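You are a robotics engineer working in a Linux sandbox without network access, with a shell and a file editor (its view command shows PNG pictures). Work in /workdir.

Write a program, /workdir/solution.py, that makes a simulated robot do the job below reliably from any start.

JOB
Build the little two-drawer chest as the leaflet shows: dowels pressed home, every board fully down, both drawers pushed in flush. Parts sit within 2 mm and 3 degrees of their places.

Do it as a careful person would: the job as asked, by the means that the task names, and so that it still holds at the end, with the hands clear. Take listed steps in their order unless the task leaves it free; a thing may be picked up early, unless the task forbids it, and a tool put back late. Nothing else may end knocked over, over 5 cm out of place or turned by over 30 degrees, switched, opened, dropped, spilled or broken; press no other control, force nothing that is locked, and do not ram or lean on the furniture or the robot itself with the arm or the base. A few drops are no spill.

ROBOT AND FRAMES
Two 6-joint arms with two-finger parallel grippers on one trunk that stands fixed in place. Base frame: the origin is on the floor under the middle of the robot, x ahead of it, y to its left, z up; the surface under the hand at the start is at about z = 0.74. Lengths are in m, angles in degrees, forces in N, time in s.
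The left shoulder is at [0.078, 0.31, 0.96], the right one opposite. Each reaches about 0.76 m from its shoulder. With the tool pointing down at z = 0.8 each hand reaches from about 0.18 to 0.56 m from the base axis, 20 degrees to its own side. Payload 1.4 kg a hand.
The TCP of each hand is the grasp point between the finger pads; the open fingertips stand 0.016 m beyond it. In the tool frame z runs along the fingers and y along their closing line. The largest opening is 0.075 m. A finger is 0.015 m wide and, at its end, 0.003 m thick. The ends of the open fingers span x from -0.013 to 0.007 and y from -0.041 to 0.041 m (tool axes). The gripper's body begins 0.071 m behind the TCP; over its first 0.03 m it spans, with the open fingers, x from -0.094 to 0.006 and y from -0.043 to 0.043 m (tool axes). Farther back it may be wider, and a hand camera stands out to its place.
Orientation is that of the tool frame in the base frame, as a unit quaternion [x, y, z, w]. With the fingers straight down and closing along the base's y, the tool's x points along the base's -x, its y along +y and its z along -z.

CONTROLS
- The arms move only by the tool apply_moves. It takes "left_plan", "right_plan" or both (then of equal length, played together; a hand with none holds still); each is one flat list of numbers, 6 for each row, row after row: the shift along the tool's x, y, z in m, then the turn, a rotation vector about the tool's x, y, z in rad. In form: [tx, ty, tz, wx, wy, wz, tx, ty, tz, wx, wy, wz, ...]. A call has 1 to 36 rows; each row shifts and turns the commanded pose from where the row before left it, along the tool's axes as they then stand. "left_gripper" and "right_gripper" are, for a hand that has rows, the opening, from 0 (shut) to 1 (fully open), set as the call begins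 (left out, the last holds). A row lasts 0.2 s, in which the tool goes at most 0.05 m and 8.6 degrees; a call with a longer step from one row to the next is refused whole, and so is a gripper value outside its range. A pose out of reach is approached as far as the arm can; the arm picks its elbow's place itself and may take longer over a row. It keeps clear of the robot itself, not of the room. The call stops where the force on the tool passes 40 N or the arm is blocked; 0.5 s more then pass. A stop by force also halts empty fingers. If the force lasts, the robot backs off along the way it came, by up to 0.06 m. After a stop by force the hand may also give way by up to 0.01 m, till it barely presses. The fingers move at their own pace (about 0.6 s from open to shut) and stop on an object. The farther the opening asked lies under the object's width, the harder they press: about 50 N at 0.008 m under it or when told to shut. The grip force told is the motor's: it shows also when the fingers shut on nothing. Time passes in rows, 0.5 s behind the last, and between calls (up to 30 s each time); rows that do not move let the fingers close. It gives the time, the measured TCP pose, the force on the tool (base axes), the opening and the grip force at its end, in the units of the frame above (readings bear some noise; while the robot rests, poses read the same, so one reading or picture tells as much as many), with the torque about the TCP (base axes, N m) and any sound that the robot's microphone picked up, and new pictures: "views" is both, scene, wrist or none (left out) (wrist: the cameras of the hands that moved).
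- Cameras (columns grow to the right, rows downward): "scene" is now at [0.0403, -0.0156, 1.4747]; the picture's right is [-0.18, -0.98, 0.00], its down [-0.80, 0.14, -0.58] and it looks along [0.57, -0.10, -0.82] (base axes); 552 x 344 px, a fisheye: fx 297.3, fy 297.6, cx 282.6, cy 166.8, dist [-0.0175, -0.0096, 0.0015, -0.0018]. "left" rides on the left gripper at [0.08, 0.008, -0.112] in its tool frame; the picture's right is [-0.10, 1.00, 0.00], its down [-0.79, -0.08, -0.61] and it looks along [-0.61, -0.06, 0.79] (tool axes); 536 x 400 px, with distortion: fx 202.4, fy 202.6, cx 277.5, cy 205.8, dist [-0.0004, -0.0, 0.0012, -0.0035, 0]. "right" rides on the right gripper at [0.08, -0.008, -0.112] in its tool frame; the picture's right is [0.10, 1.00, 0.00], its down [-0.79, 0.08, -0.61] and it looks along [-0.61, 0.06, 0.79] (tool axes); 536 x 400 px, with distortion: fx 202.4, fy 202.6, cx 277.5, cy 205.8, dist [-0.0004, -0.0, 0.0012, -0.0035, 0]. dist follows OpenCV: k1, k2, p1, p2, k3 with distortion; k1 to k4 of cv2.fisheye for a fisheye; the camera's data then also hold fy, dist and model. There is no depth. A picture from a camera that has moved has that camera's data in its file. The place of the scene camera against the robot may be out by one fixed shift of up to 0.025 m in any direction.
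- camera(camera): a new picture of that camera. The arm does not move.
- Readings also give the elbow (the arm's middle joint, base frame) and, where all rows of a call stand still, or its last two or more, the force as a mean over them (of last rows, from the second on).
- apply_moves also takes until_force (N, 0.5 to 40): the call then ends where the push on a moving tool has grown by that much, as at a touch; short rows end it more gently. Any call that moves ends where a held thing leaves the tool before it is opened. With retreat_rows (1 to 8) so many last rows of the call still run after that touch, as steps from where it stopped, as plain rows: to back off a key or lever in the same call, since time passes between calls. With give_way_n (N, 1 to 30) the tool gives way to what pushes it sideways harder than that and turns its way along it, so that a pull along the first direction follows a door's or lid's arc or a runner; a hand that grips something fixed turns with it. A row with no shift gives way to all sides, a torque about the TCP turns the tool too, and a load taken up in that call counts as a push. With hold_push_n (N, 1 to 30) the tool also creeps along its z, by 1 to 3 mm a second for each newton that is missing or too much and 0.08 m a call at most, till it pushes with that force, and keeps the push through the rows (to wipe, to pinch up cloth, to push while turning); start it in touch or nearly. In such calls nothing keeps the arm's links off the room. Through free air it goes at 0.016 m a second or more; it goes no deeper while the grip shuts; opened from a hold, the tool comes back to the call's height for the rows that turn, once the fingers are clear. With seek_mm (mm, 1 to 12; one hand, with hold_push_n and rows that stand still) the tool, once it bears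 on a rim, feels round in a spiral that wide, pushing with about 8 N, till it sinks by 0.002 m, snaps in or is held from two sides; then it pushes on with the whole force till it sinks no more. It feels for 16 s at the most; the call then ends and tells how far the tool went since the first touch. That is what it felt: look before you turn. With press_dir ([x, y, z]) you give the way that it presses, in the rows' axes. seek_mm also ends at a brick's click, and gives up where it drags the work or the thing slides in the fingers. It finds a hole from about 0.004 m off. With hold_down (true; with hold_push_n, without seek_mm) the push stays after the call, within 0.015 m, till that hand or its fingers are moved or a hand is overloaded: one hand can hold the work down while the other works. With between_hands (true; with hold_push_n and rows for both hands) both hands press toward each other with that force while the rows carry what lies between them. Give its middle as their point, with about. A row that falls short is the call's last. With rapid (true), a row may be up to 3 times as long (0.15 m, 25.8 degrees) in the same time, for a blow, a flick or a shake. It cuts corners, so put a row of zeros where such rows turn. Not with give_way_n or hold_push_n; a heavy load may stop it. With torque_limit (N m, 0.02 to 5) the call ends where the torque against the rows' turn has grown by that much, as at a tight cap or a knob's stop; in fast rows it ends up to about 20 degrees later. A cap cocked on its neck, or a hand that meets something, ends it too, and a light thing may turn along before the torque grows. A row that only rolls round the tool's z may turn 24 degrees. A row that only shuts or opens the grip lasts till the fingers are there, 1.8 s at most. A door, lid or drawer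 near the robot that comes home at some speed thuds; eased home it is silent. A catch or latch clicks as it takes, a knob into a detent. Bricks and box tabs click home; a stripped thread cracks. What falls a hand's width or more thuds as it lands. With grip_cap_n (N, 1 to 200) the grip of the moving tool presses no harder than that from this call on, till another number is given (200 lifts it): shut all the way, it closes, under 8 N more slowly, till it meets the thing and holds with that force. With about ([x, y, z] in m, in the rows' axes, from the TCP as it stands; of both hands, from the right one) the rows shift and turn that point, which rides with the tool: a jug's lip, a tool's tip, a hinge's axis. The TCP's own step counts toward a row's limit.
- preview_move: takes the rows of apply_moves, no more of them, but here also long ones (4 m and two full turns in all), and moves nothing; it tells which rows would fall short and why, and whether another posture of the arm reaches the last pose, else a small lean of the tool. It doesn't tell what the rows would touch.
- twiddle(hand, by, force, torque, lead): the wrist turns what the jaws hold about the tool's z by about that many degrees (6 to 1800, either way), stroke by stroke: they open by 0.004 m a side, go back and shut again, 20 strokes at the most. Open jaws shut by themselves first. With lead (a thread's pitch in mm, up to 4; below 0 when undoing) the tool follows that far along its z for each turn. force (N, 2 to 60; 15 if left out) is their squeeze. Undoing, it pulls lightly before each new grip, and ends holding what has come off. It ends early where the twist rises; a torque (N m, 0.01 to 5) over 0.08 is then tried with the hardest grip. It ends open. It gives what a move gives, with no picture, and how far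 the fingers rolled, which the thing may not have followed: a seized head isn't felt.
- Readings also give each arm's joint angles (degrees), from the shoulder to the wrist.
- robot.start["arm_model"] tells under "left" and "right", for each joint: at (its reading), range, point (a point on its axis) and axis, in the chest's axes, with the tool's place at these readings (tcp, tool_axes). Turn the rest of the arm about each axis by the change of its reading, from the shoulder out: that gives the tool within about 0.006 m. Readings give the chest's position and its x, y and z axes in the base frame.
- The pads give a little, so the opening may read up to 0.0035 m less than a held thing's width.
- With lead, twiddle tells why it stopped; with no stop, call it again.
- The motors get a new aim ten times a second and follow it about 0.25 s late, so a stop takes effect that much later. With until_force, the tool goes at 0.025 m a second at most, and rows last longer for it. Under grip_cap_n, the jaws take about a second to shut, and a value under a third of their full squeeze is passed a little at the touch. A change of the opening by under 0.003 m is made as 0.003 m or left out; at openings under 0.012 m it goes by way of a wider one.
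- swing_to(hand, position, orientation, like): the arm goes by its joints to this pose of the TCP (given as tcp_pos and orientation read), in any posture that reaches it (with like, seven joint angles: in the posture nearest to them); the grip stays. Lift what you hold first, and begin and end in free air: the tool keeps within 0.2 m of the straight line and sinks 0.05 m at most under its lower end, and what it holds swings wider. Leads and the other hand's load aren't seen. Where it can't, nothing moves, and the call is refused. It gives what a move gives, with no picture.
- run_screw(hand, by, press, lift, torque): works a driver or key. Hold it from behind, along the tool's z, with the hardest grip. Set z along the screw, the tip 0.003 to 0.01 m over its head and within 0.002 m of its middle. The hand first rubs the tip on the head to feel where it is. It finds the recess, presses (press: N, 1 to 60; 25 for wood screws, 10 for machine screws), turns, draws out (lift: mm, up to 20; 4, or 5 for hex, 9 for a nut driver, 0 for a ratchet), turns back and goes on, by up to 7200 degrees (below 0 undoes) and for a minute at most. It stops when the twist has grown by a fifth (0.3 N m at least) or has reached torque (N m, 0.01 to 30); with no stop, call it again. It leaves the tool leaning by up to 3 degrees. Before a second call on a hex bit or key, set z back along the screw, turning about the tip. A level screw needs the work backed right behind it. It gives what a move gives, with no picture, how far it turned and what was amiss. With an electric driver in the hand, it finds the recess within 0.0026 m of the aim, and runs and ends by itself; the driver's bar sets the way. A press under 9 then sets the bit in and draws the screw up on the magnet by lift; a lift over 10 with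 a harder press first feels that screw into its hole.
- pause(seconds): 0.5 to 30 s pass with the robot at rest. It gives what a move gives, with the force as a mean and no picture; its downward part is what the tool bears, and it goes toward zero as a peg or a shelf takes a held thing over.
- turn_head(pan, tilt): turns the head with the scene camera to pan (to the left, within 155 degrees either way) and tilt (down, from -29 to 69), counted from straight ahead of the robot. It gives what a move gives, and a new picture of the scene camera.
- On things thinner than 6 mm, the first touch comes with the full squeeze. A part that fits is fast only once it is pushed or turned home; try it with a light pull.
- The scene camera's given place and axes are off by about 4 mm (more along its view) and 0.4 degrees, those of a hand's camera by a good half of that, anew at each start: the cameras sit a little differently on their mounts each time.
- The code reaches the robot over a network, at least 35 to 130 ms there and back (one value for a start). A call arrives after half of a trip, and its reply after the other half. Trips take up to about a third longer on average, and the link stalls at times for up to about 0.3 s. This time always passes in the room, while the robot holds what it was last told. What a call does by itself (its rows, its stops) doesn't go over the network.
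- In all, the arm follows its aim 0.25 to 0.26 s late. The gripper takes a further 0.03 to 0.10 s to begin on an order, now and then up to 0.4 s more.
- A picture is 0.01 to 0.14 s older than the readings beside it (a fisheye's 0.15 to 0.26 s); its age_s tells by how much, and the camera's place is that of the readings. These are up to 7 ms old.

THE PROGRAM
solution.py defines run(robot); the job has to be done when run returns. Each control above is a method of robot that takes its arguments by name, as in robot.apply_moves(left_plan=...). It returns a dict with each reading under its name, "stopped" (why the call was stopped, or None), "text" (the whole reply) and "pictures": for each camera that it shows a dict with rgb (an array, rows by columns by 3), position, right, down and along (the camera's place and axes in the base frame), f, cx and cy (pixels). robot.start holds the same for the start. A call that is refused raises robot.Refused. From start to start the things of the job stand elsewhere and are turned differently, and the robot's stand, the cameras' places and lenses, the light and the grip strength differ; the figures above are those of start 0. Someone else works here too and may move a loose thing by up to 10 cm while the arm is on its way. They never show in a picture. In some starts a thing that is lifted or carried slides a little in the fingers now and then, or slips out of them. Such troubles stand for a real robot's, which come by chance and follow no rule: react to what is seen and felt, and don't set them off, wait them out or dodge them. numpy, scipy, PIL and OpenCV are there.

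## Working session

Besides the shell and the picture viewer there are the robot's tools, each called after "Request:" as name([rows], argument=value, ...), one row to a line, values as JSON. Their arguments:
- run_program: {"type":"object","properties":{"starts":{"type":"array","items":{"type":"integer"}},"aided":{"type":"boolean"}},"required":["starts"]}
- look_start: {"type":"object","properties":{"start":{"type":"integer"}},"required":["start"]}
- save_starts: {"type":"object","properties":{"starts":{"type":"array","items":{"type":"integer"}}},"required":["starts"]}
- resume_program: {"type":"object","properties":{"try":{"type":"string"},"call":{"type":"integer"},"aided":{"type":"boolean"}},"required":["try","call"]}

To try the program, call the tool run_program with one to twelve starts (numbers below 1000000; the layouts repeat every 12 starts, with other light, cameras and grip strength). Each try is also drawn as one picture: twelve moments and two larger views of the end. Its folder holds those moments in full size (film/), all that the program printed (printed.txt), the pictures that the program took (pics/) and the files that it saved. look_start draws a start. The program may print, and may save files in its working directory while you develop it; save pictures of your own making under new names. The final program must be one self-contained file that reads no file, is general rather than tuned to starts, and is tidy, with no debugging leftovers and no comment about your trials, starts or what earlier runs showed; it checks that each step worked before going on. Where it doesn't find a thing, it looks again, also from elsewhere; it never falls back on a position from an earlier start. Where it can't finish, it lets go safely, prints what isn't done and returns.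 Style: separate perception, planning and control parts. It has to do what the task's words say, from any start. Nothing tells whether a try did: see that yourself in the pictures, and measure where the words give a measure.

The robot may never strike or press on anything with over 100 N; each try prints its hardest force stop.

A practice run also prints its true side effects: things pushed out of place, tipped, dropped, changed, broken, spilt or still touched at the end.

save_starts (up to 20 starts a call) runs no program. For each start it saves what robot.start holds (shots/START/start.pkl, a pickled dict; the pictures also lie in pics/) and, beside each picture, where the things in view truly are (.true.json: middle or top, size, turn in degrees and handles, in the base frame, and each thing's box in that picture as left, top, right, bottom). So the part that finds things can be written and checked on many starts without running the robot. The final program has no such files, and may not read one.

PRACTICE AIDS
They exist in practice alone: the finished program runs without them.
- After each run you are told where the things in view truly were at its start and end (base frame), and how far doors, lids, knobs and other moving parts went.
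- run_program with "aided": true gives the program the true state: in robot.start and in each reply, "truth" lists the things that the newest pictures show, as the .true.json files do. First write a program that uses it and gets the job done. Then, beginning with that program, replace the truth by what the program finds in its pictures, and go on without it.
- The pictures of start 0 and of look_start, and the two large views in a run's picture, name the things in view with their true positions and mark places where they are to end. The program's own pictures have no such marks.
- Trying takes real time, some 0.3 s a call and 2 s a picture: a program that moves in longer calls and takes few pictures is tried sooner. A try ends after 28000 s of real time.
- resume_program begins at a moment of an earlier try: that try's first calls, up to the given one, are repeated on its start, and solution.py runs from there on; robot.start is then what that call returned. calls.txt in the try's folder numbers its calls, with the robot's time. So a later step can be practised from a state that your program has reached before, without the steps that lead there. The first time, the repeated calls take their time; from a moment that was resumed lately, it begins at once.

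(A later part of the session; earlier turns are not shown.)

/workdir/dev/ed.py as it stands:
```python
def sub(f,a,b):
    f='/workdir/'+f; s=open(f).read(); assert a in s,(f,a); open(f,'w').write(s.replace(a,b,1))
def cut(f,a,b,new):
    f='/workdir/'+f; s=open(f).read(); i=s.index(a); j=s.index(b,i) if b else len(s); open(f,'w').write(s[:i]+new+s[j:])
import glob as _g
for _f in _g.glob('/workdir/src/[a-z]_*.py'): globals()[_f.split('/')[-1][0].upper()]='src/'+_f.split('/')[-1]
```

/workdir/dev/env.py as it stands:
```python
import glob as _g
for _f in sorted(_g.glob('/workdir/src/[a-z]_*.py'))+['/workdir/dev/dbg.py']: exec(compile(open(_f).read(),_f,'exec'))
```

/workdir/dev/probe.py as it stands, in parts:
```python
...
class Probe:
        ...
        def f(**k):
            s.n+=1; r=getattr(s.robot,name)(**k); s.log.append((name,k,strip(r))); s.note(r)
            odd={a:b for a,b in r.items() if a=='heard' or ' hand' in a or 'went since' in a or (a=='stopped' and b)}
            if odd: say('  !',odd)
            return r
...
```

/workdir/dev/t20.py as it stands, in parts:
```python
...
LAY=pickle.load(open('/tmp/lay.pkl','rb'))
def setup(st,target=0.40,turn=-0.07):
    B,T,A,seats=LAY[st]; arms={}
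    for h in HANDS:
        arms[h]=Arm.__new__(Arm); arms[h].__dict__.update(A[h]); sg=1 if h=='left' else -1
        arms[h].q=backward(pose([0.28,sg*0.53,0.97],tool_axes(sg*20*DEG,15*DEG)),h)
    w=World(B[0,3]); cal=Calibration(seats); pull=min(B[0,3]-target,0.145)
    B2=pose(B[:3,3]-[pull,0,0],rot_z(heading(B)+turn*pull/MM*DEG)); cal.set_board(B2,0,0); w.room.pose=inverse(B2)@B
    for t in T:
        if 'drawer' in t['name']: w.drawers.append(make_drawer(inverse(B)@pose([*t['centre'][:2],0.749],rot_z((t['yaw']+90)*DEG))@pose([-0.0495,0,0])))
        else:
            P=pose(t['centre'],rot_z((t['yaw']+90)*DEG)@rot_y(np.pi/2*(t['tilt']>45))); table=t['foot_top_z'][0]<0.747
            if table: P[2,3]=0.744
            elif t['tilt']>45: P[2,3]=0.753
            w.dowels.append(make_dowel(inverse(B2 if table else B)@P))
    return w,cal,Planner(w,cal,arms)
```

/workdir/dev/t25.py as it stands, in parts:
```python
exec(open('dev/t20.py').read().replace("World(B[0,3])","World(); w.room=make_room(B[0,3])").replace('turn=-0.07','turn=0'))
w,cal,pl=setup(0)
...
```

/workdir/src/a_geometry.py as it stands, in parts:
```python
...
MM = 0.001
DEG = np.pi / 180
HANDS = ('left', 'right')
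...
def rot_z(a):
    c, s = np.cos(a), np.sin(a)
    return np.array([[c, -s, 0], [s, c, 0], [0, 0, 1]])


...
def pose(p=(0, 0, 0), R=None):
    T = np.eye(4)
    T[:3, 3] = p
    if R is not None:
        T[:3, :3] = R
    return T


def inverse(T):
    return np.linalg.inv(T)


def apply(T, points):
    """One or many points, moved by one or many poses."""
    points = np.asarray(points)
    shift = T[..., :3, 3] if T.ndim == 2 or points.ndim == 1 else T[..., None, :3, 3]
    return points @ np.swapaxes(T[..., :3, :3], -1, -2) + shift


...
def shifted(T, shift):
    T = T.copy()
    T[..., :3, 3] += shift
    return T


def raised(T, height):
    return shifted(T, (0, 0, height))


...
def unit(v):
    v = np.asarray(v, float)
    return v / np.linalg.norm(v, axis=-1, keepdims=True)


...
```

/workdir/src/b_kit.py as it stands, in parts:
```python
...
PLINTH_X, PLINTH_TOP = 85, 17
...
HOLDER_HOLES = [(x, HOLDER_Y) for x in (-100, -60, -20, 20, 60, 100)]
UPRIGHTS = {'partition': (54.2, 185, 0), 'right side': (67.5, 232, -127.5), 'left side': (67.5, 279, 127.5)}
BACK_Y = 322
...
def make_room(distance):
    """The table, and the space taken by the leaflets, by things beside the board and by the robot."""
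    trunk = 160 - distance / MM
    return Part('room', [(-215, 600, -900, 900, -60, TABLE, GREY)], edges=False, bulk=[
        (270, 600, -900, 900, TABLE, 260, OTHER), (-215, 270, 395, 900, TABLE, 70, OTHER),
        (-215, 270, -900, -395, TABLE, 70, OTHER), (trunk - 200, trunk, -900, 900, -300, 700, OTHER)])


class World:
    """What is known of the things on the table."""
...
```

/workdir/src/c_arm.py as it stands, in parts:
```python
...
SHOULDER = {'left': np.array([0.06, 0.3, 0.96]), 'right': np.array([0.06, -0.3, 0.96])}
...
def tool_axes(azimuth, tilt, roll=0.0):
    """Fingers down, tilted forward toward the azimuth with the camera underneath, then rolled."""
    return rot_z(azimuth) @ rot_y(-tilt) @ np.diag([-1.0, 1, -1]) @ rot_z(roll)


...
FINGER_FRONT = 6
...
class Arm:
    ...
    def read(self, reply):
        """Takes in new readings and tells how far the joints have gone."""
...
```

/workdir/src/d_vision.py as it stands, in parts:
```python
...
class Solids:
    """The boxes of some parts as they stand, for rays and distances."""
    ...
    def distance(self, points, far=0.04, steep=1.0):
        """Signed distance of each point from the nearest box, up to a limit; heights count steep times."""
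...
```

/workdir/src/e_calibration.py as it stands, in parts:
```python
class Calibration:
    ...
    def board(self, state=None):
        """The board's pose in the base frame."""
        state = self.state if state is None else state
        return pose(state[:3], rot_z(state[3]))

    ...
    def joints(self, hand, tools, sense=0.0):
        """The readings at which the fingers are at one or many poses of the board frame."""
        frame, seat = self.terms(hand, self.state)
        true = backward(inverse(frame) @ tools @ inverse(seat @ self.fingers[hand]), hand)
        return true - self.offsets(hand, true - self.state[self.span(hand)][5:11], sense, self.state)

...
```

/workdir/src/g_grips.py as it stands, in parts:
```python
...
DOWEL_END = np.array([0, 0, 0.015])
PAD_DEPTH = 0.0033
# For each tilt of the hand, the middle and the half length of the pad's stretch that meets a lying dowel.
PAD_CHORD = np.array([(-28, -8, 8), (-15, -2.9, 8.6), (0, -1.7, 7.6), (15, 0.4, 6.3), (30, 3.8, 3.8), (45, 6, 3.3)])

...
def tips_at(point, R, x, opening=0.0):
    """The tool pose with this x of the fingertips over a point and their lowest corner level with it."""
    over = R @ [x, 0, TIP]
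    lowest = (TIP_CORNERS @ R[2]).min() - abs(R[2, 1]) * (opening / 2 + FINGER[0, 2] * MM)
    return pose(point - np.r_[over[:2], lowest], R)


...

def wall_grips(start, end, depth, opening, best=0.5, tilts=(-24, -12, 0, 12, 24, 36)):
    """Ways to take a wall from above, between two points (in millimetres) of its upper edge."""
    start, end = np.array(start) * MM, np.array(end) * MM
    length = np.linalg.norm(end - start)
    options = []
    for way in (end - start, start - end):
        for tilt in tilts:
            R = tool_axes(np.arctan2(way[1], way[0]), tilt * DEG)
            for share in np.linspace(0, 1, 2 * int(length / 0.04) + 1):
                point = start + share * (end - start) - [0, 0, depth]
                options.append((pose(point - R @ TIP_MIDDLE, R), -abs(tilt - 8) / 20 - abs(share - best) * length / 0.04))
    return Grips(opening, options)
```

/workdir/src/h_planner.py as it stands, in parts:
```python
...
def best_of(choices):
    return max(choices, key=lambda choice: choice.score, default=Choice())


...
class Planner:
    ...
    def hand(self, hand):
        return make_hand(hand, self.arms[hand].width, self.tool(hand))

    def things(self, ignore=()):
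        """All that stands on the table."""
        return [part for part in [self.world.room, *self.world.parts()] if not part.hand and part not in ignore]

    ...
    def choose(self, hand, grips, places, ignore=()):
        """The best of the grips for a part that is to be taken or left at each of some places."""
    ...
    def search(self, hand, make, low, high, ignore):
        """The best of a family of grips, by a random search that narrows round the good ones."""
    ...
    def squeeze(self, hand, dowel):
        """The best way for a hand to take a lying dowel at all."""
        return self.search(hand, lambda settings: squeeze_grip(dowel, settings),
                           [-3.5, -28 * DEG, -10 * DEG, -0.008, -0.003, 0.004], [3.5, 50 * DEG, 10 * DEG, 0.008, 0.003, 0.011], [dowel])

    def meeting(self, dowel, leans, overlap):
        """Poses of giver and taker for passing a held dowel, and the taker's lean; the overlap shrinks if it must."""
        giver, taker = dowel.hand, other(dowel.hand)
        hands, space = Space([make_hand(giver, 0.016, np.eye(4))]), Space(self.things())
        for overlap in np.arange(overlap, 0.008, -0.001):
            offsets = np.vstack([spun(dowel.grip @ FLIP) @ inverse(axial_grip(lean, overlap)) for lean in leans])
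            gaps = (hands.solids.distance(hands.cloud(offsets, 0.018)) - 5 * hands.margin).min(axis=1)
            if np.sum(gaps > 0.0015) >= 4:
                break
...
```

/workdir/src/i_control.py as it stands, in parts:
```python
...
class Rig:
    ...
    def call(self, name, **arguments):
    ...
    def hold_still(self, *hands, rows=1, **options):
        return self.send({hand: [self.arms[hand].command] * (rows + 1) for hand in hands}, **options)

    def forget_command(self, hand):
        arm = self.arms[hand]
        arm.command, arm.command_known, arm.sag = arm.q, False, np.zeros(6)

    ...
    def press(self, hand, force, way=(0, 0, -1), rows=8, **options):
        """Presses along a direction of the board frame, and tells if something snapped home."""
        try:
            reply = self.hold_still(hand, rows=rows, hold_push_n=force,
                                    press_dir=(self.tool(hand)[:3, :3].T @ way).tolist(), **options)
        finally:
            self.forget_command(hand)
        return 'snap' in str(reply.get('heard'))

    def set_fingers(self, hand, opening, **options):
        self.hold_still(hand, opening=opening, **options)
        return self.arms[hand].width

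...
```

```bash
cd /workdir; python3 - <<'E'
exec(open('dev/ed.py').read())
cut(I,"        try:\n            reply = self.hold_still(hand, rows=rows, hold_push_n","    def set_fingers","""        try:
            reply = self.call('apply_moves', hold_push_n=force, press_dir=(self.tool(hand)[:3, :3].T @ way).tolist(),
                              **{hand + '_plan': [0.0] * 6 * rows}, **options)
        finally:
            self.forget_command(hand)
        return 'snap' in str(reply.get('heard'))

""")
sub(G,"def wall_grips(",'''def nudge_stroke(dowel, azimuth, tilt, roll):
    """The pose from which the shut fingers' straight edge pushes a lying dowel, and the way it pushes."""
    R = tool_axes(azimuth, tilt, roll)
    way = unit(R[:, 0] * [1, 1, 0])
    start = dowel.pose[:3, 3] - way * (0.01 + 0.012 * abs(dowel.pose[:3, 2] @ way))
    behind = 0.005 * np.sin(tilt) * R[:, 2] * [1, 1, 0]
    return tips_at(start + behind - [0, 0, 0.003], R, FINGER_FRONT * MM), way


def wall_grips(''')
sub(H,"    def meeting(",'''    def nudge(self, hand, dowel):
        """The best push to bring a lying dowel nearer to an arm and clear of other things."""
        shoulders = apply(inverse(self.cal.board()), np.array(list(SHOULDER.values())))
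        beside = Solids(self.things([dowel])[1:])

        def remoteness(point):
            reach = np.linalg.norm((point - shoulders)[:, :2], axis=1).min()
            return max(reach - 0.58, 0) - beside.distance(point + [0, 0, 0.004], 0.03, 20)

        here = remoteness(dowel.pose[:3, 3])

        def stroke(settings):
            azimuth, tilt, side = settings
            tool, way = nudge_stroke(dowel, azimuth, tilt, np.sign(side) * 75 * DEG + side * 25 * DEG)
            gain = here - remoteness(dowel.pose[:3, 3] + NUDGE * way)
            return tool, 0.0, 0.004, np.interp(gain / NUDGE, [-1, 0.1, 0.3, 1], [-30, -12, -6, 0]) - 8 * abs(tool[2, 0])

        return self.search(hand, stroke, [-3.5, 0, -1], [3.5, 60 * DEG, 1], [dowel])

    def meeting(''')
sub(G,"PAD_DEPTH = 0.0033\n","PAD_DEPTH = 0.0033\nNUDGE = 0.025\n")
E
cat > dev/t30.py <<'E'
exec(open('dev/t20.py').read().replace("World(B[0,3])","World(); w.room=make_room(B[0,3])").replace('turn=-0.07','turn=0'))
for st in (0,1,2,4,6,7,9,10,11):
    w,cal,pl=setup(st)
    for d in w.dowels:
        if d.pose[2,3]<0:
            for k in range(8):
                c=apply(cal.board(),d.pose[:3,3]); r=min(np.linalg.norm((c-s)[:2]) for s in SHOULDER.values())
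                sq=best_of([pl.squeeze(h,d) for h in HANDS]); t0=time.time(); n=best_of([pl.nudge(h,d) for h in HANDS])
                print(st,'r %.3f'%r,'squeeze %.1f'%sq.score,'nudge %.1f'%n.score,n.hand,n and ((cal.joints(n.hand,n.tool)/DEG).round(),n.tool[:3,2].round(2),n.tool[:3,0].round(2)),round(time.time()-t0,1))
                if sq.score>-4 or not n: break
                d.pose=shifted(d.pose,NUDGE*unit(n.tool[:3,0]*[1,1,0]))
E
python3 dev/t30.py
```

```text
0 r 0.699 squeeze -inf nudge -7.2 right (array([  4.,  88.,  37.,  -2., -21.,  69.]), array([ 0.76,  0.42, -0.5 ]), array([-0.54,  0.83, -0.12])) 0.2
0 r 0.691 squeeze -inf nudge -6.6 right (array([ 27.,  87.,  39.,  -3.,  24., -69.]), array([ 0.87, -0.01, -0.5 ]), array([-0.06, -0.99, -0.09])) 0.2
0 r 0.683 squeeze -6.5 nudge -6.0 right (array([ 26.,  87.,  39.,  -2.,  27., -68.]), array([ 0.86, -0.09, -0.5 ]), array([-0.14, -0.99, -0.07])) 0.2
0 r 0.674 squeeze -4.2 nudge -5.3 right (array([ 25.,  87.,  39.,  -0.,  31., -69.]), array([ 0.85, -0.17, -0.5 ]), array([-0.21, -0.98, -0.01])) 0.2
0 r 0.664 squeeze -3.7 nudge -5.0 right (array([ -2.,  86.,  39.,   5., -32.,  65.]), array([ 0.68,  0.51, -0.54]), array([-0.61,  0.79, -0.02])) 0.1
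1 r 0.697 squeeze -27.8 nudge -1.2 right (array([ 18.,  87.,  39.,  -5., -16.,  81.]), array([ 0.7 ,  0.51, -0.51]), array([-0.59,  0.81,  0.  ])) 0.2
1 r 0.675 squeeze -28.0 nudge -1.0 right (array([ 20.,  88.,  38.,  -4., -18.,  79.]), array([ 0.66,  0.57, -0.5 ]), array([-0.65,  0.76, -0.  ])) 0.2
1 r 0.653 squeeze -2.0 nudge -0.8 right (array([ 21.,  87.,  39.,  -4., -20.,  77.]), array([ 0.61,  0.61, -0.5 ]), array([-0.71,  0.71, -0.  ])) 0.2
2 r 0.690 squeeze -12.5 nudge -1.4 right (array([ 19.,  85.,  44.,  -5., -13.,  82.]), array([ 0.71,  0.47, -0.53]), array([-0.55,  0.83, -0.  ])) 0.2
2 r 0.669 squeeze -5.5 nudge -1.1 right (array([ 20.,  86.,  39.,  -1., -15.,  80.]), array([ 0.66,  0.52, -0.55]), array([-0.62,  0.78, -0.  ])) 0.2
2 r 0.647 squeeze -2.3 nudge -1.1 right (array([ 22.,  85.,  40.,   1., -15.,  79.]), array([ 0.62,  0.53, -0.57]), array([-0.65,  0.76, -0.  ])) 0.2
4 r 0.687 squeeze -5.5 nudge -2.4 right (array([23., 88., 39., -7., -3., 89.]), array([ 0.79,  0.36, -0.5 ]), array([-0.42,  0.91,  0.  ])) 0.2
4 r 0.669 squeeze -3.3 nudge -2.5 right (array([25., 88., 39., -7., -1., 89.]), array([ 0.78,  0.37, -0.5 ]), array([-0.43,  0.9 , -0.  ])) 0.2
6 r 0.623 squeeze -1.2 nudge -3.6 right (array([ 18.,  85.,  40.,  10.,  45., -51.]), array([ 0.72, -0.48, -0.5 ]), array([-0.59, -0.8 , -0.07])) 0.1
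7 r 0.645 squeeze -1.5 nudge -3.8 right (array([31., 87., 40., -6., 11., 96.]), array([ 0.83,  0.26, -0.5 ]), array([-0.31,  0.95, -0.01])) 0.2
9 r 0.654 squeeze -1.4 nudge -4.5 right (array([ 26.,  84.,  41.,   7.,  34., -63.]), array([ 0.8 , -0.23, -0.55]), array([-0.28, -0.96,  0.  ])) 0.1
10 r 0.668 squeeze -1.7 nudge -5.0 right (array([ 28.,  87.,  40.,   0.,  33., -68.]), array([ 0.85, -0.17, -0.5 ]), array([-0.2 , -0.98, -0.  ])) 0.1
11 r 0.705 squeeze -inf nudge -8.0 right (array([  5.,  88.,  36.,  -2., -18.,  66.]), array([ 0.78,  0.38, -0.5 ]), array([-0.53,  0.82, -0.2 ])) 0.1
11 r 0.697 squeeze -inf nudge -7.1 right (array([ 27.,  89.,  34.,  -0.,  24., -72.]), array([ 0.87, -0.01, -0.5 ]), array([-0.04, -1.  , -0.05])) 0.1
11 r 0.690 squeeze -inf nudge -6.1 right (array([  3.,  87.,  40.,  -3., -25.,  73.]), array([ 0.73,  0.46, -0.5 ]), array([-0.54,  0.84, -0.02])) 0.1
11 r 0.682 squeeze -5.2 nudge -5.8 right (array([  4.,  86.,  42.,  -2., -27.,  71.]), array([ 0.69,  0.51, -0.51]), array([-0.6 ,  0.8 , -0.02])) 0.1
11 r 0.674 squeeze -3.6 nudge -5.2 right (array([  5.,  87.,  38.,   1., -32.,  68.]), array([ 0.63,  0.59, -0.5 ]), array([-0.69,  0.72, -0.02])) 0.1
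```

```bash
cd /workdir; cat > dev/t31.py <<'E'
exec(open('dev/t20.py').read().replace("World(B[0,3])","World(); w.room=make_room(B[0,3])").replace('turn=-0.07','turn=0'))
TARGET=float(sys.argv[1])
def sh(c):
    if not c: return '   --   '
    return '%s%5.1f(%4.0f,%4.0f,%3.0f)'%(c.hand[0],c.score,c.tool[0,3]*1e3,c.tool[1,3]*1e3,np.arcsin(c.tool[2,0])/DEG)
for st in range(12):
    w,cal,pl=setup(st,TARGET); w.dowels=[]; print(st,cal.board()[:2,3].round(3),end=' ')
    for u in w.uprights:
        goal=pose(np.array([PLINTH_X,UPRIGHTS[u.name][2],PLINTH_TOP])*MM); g=wall_grips((-36,0,75),(24,0,75),0.02,0.028)
        print(sh(pl.choose('left',g,[u.pose,goal],[u])),end=' ')
        if u.name=='right side': print(sh(pl.choose('right',g,[goal],[u])),end=' ')
        u.pose=goal
    g=wall_grips((-100,0,73),(100,0,73),0.018,0.02); b=w.back
    print('\n     back',sh(best_of([pl.choose('left',g,[b.pose,raised(pose((.142,0,.017),rot_z(a*np.pi/2)),0.05)],[b]) for a in (1,-1)])),end=' '); b.pose=pose((.142,0,.017),rot_z(np.pi/2))
    g=wall_grips((61.5,-60,40),(61.5,60,40),0.02,0.026); t=w.top; goal=pose((.085,0,.092))
    print('top',*[sh(pl.choose(h,g,[t.pose,goal],[t])) for h in HANDS],end=' '); t.pose=goal
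    g=wall_grips((4,-30,73),(4,30,73),0.02,0.02)
    for d in w.drawers:
        print('dr',*[sh(pl.choose('right',g,[d.pose,pose((-.105,y,.027)),pose((-.02,y,.018))],w.drawers)) for y in (-.064,.064)],end=' ')
    print()
E
python3 dev/t31.py 0.40
```

```text
0 [0.4   0.015] l -0.2(  -9,   0,-12) l -1.4( -15,   0,-36) r -0.2(  -9,   0,-12) l -0.2(  -9,   0,-12) 
     back l -2.5( -49,   0,-36) top l -2.7(  62,  49,-36) r -4.6(  62, -69,-36) dr r -0.2(   4,  -3,-12) r -0.2(   4,  -3,-12) dr r -0.2(   4,  -3,-12) r -0.2(   4,  -3,-12) 
1 [0.4 0.1] l -0.2(  -9,   0,-12) l -0.8( -13,   0,-24) r -0.2(  -9,   0,-12) l -0.2(  -9,   0,-12) 
     back l -1.4(  -9,   0,-36) top l -1.4(  62,   9,-36)    --    dr r -0.2(   4,  -3,-12) r -1.4(   4,  -9,-36) dr r -0.2(   4,  -3,-12) r -1.4(   4,  -9,-36) 
2 [0.4 0.2] l -0.2(  -9,   0,-12) l -0.2(  -9,   0,-12) r -1.4( -15,   0,-36) l -0.2(  -9,   0,-12) 
     back l -2.4(  11,   0,-36) top l -1.9(  62,   7, 24)    --    dr    --       --    dr r -0.8(   4,  -7,-24)    --    
3 [0.4   0.041] l -0.2(  -9,   0,-12) l -1.4( -15,   0,-36) r -0.2(  -9,   0,-12) l -0.2(  -9,   0,-12) 
     back l -1.9( -29,   0,-36) top l -1.9(  62,  29,-36)    --    dr r -0.2(   4,  -3,-12) r -0.8(   4,  -7,-24) dr r -0.2(   4,  -3,-12) r -0.8(   4,  -7,-24) 
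4 [0.4   0.197] l -0.2(  -9,   0,-12) l -0.2(  -9,   0,-12) r -1.4( -15,   0,-36) l -0.2(  -9,   0,-12) 
     back l -2.0(  -9,   0,-36) top l -1.7(  62,   7, 24)    --    dr r -0.8(   4,  -7,-24)    --    dr    --       --    
5 [0.4   0.156] l -0.2(  -9,   0,-12) l -0.2(  -9,   0,-12) r -0.8( -13,   0,-24) l -0.2(  -9,   0,-12) 
     back l -1.7(  -9,   0,-36) top l -1.5(  62,   9,-36)    --    dr r -0.2(   4,  -3,-12) r -2.1(   4, -39,-36) dr r -0.2(   4,  -3,-12) r -2.1(   4, -39,-36) 
6 [ 0.4   -0.045] l -0.8( -13,   0,-24)    --    r -0.2(  -9,   0,-12) l -0.2(  -9,   0,-12) 
     back    --    top    --    r -1.4(  62,  -9,-36) dr r -0.4(   4,   0,  0) r -0.4(   4,   0,  0) dr r -0.2(   4,  -3,-12) r -0.2(   4,  -3,-12) 
7 [0.4   0.167] l -0.2(  -9,   0,-12) l -0.2(  -9,   0,-12) r -0.8( -13,   0,-24) l -0.2(  -9,   0,-12) 
     back l -1.4(  -9,   0,-36) top l -1.4(  62,   9,-36)    --    dr r -0.8(   4,  -7,-24) r -2.1(   4, -39,-36) dr r -0.8(   4,  -7,-24) r -2.1(   4, -39,-36) 
8 [ 0.4   -0.011] l -0.8( -13,   0,-24) l -2.1( -45,   0,-36) r -0.2(  -9,   0,-12) l -0.2(  -9,   0,-12) 
     back    --    top    --    r -2.4(  62, -49,-36) dr r -0.2(   4,  -3,-12) r -0.2(   4,  -3,-12) dr r -0.2(   4,  -3,-12) r -0.2(   4,  -3,-12) 
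9 [0.4 0.1] l -0.2(  -9,   0,-12) l -0.8( -13,   0,-24) r -0.2(  -9,   0,-12) l -0.2(  -9,   0,-12) 
     back l -1.4(  -9,   0,-36) top l -1.4(  62,   9,-36)    --    dr r -0.2(   4,  -3,-12) r -1.4(   4,  -9,-36) dr r -2.9(   4,   0,  0)    --    
10 [ 0.4  -0.05] l -0.8( -13,   0,-24)    --    r -0.2(  -9,   0,-12) l -0.2(  -9,   0,-12) 
     back    --    top    --    r -1.9(  62, -29,-36) dr r -0.4(   4,   0,  0) r -0.4(   4,   0,  0) dr r -0.2(   4,  -3,-12) r -0.2(   4,  -3,-12) 
11 [ 0.405 -0.05 ] l -0.8( -13,   0,-24)    --    r -0.2(  -9,   0,-12) l -0.2(  -9,   0,-12) 
     back    --    top    --    r -2.4(  62, -49,-36) dr r -1.0(   4,   3, 12)    --    dr r -0.2(   4,  -3,-12) r -0.2(   4,  -3,-12) 
```

```bash
cd /workdir; sed -i 's/pull=min(B\[0,3\]-target,0.145)/pull=min(B[0,3]-target,float(os.environ.get("PULL",0.145)))/' dev/t20.py; PULL=0.17 python3 dev/t31.py 0.36
```

```text
0 [0.365 0.015] l -0.2(  -9,   0,-12) l -1.4( -15,   0,-36) r -0.2(  -9,   0,-12) l -0.2(  -9,   0,-12) 
     back l -1.4(  -9,   0,-36) top l -1.4(  62,   9,-36) r -1.4(  62,  -9,-36) dr r -0.2(   4,  -3,-12) r -0.2(   4,  -3,-12) dr r -0.2(   4,  -3,-12) r -0.2(   4,  -3,-12) 
1 [0.36 0.1 ] l -0.2(  -9,   0,-12) l -0.2(  -9,   0,-12) r -0.2(  -9,   0,-12) l -0.2(  -9,   0,-12) 
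     back l -0.8(  -7,   0,-24) top l -0.8(  62,   7,-24) r -2.9(  62, -69,-36) dr r -0.2(   4,  -3,-12) r -0.8(   4,  -7,-24) dr r -0.2(   4,  -3,-12) r -0.8(   4,  -7,-24) 
2 [0.36 0.2 ] l -0.2(  -9,   0,-12) l -0.2(  -9,   0,-12) r -0.8( -13,   0,-24) l -0.2(  -9,   0,-12) 
     back l -0.2(  -3,   0,-12) top l -0.2(  62,   3,-12)    --    dr    --       --    dr r -0.8(   4,  -7,-24) r -2.1(   4, -39,-36) 
3 [0.36  0.041] l -0.2(  -9,   0,-12) l -0.8( -13,   0,-24) r -0.2(  -9,   0,-12) l -0.2(  -9,   0,-12) 
     back l -0.8(  -7,   0,-24) top l -0.8(  62,   7,-24) r -1.4(  62,  -9,-36) dr r -0.2(   4,  -3,-12) r -0.2(   4,  -3,-12) dr r -0.2(   4,  -3,-12) r -0.2(   4,  -3,-12) 
4 [0.36  0.197] l -0.2(  -9,   0,-12) l -0.2(  -9,   0,-12) r -0.8( -13,   0,-24) l -0.2(  -9,   0,-12) 
     back l -0.2(  -3,   0,-12) top l -0.2(  62,   3,-12)    --    dr    --       --    dr    --       --    
5 [0.36  0.156] l -0.2(  -9,   0,-12) l -0.2(  -9,   0,-12) r -0.2(  -9,   0,-12) l -0.2(  -9,   0,-12) 
     back l -0.5(  -3,   0,-12) top l -0.2(  62,   3,-12)    --    dr r -0.2(   4,  -3,-12) r -1.7(   4,  -9,-36) dr r -0.2(   4,  -3,-12) r -1.4(   4,  -9,-36) 
6 [ 0.36  -0.045] l -0.2(  -9,   0,-12)    --    r -0.2(  -9,   0,-12) l -0.2(  -9,   0,-12) 
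     back l -2.0( -29,   0,-36) top l -1.9(  62,  29,-36) r -0.8(  62,  -7,-24) dr r -1.0(   4,   3, 12) r -1.1(   4,  30,  0) dr r -0.2(   4,  -3,-12) r -0.2(   4,  -3,-12) 
7 [0.36  0.167] l -0.2(  -9,   0,-12) l -0.2(  -9,   0,-12) r -0.2(  -9,   0,-12) l -0.2(  -9,   0,-12) 
     back l -0.2(  -3,   0,-12) top l -0.2(  62,   3,-12)    --    dr r -0.2(   4,  -3,-12) r -1.4(   4,  -9,-36) dr r -0.2(   4,  -3,-12) r -1.4(   4,  -9,-36) 
8 [ 0.36  -0.011] l -0.2(  -9,   0,-12) l -1.4( -15,   0,-36) r -0.2(  -9,   0,-12) l -0.2(  -9,   0,-12) 
     back l -1.4(  -9,   0,-36) top l -1.4(  62,   9,-36) r -1.3(  62, -27,-24) dr r -0.3(   4,  -3,-12) r -0.3(   4,  -3,-12) dr r -0.2(   4,  -3,-12) r -0.2(   4,  -3,-12) 
9 [0.36 0.1 ] l -0.2(  -9,   0,-12) l -0.2(  -9,   0,-12) r -0.2(  -9,   0,-12) l -0.2(  -9,   0,-12) 
     back l -0.8(  -7,   0,-24) top l -0.8(  62,   7,-24) r -2.9(  62, -69,-36) dr r -0.2(   4,  -3,-12) r -0.8(   4,  -7,-24) dr r -2.3(   4,   0,  0)    --    
10 [ 0.36 -0.05] l -0.8(  -9,   0,-12)    --    r -0.2(  -9,   0,-12) l -0.2(  -9,   0,-12) 
     back l -1.5(  -9,   0,-36) top l -1.6(  62,   9,-36) r -0.8(  62,  -7,-24) dr r -1.2(   4,  30,  0) r -1.2(   4,  30,  0) dr r -0.2(   4,  -3,-12) r -0.2(   4,  -3,-12) 
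11 [ 0.38 -0.05] l -0.8( -13,   0,-24)    --    r -0.2(  -9,   0,-12) l -0.2(  -9,   0,-12) 
     back l -3.3( -49,   0,-36) top l -2.9(  62,  69,-36) r -1.4(  62,  -9,-36) dr r -1.8(   4,  33, 12)    --    dr r -0.2(   4,  -3,-12) r -0.2(   4,  -3,-12) 
```

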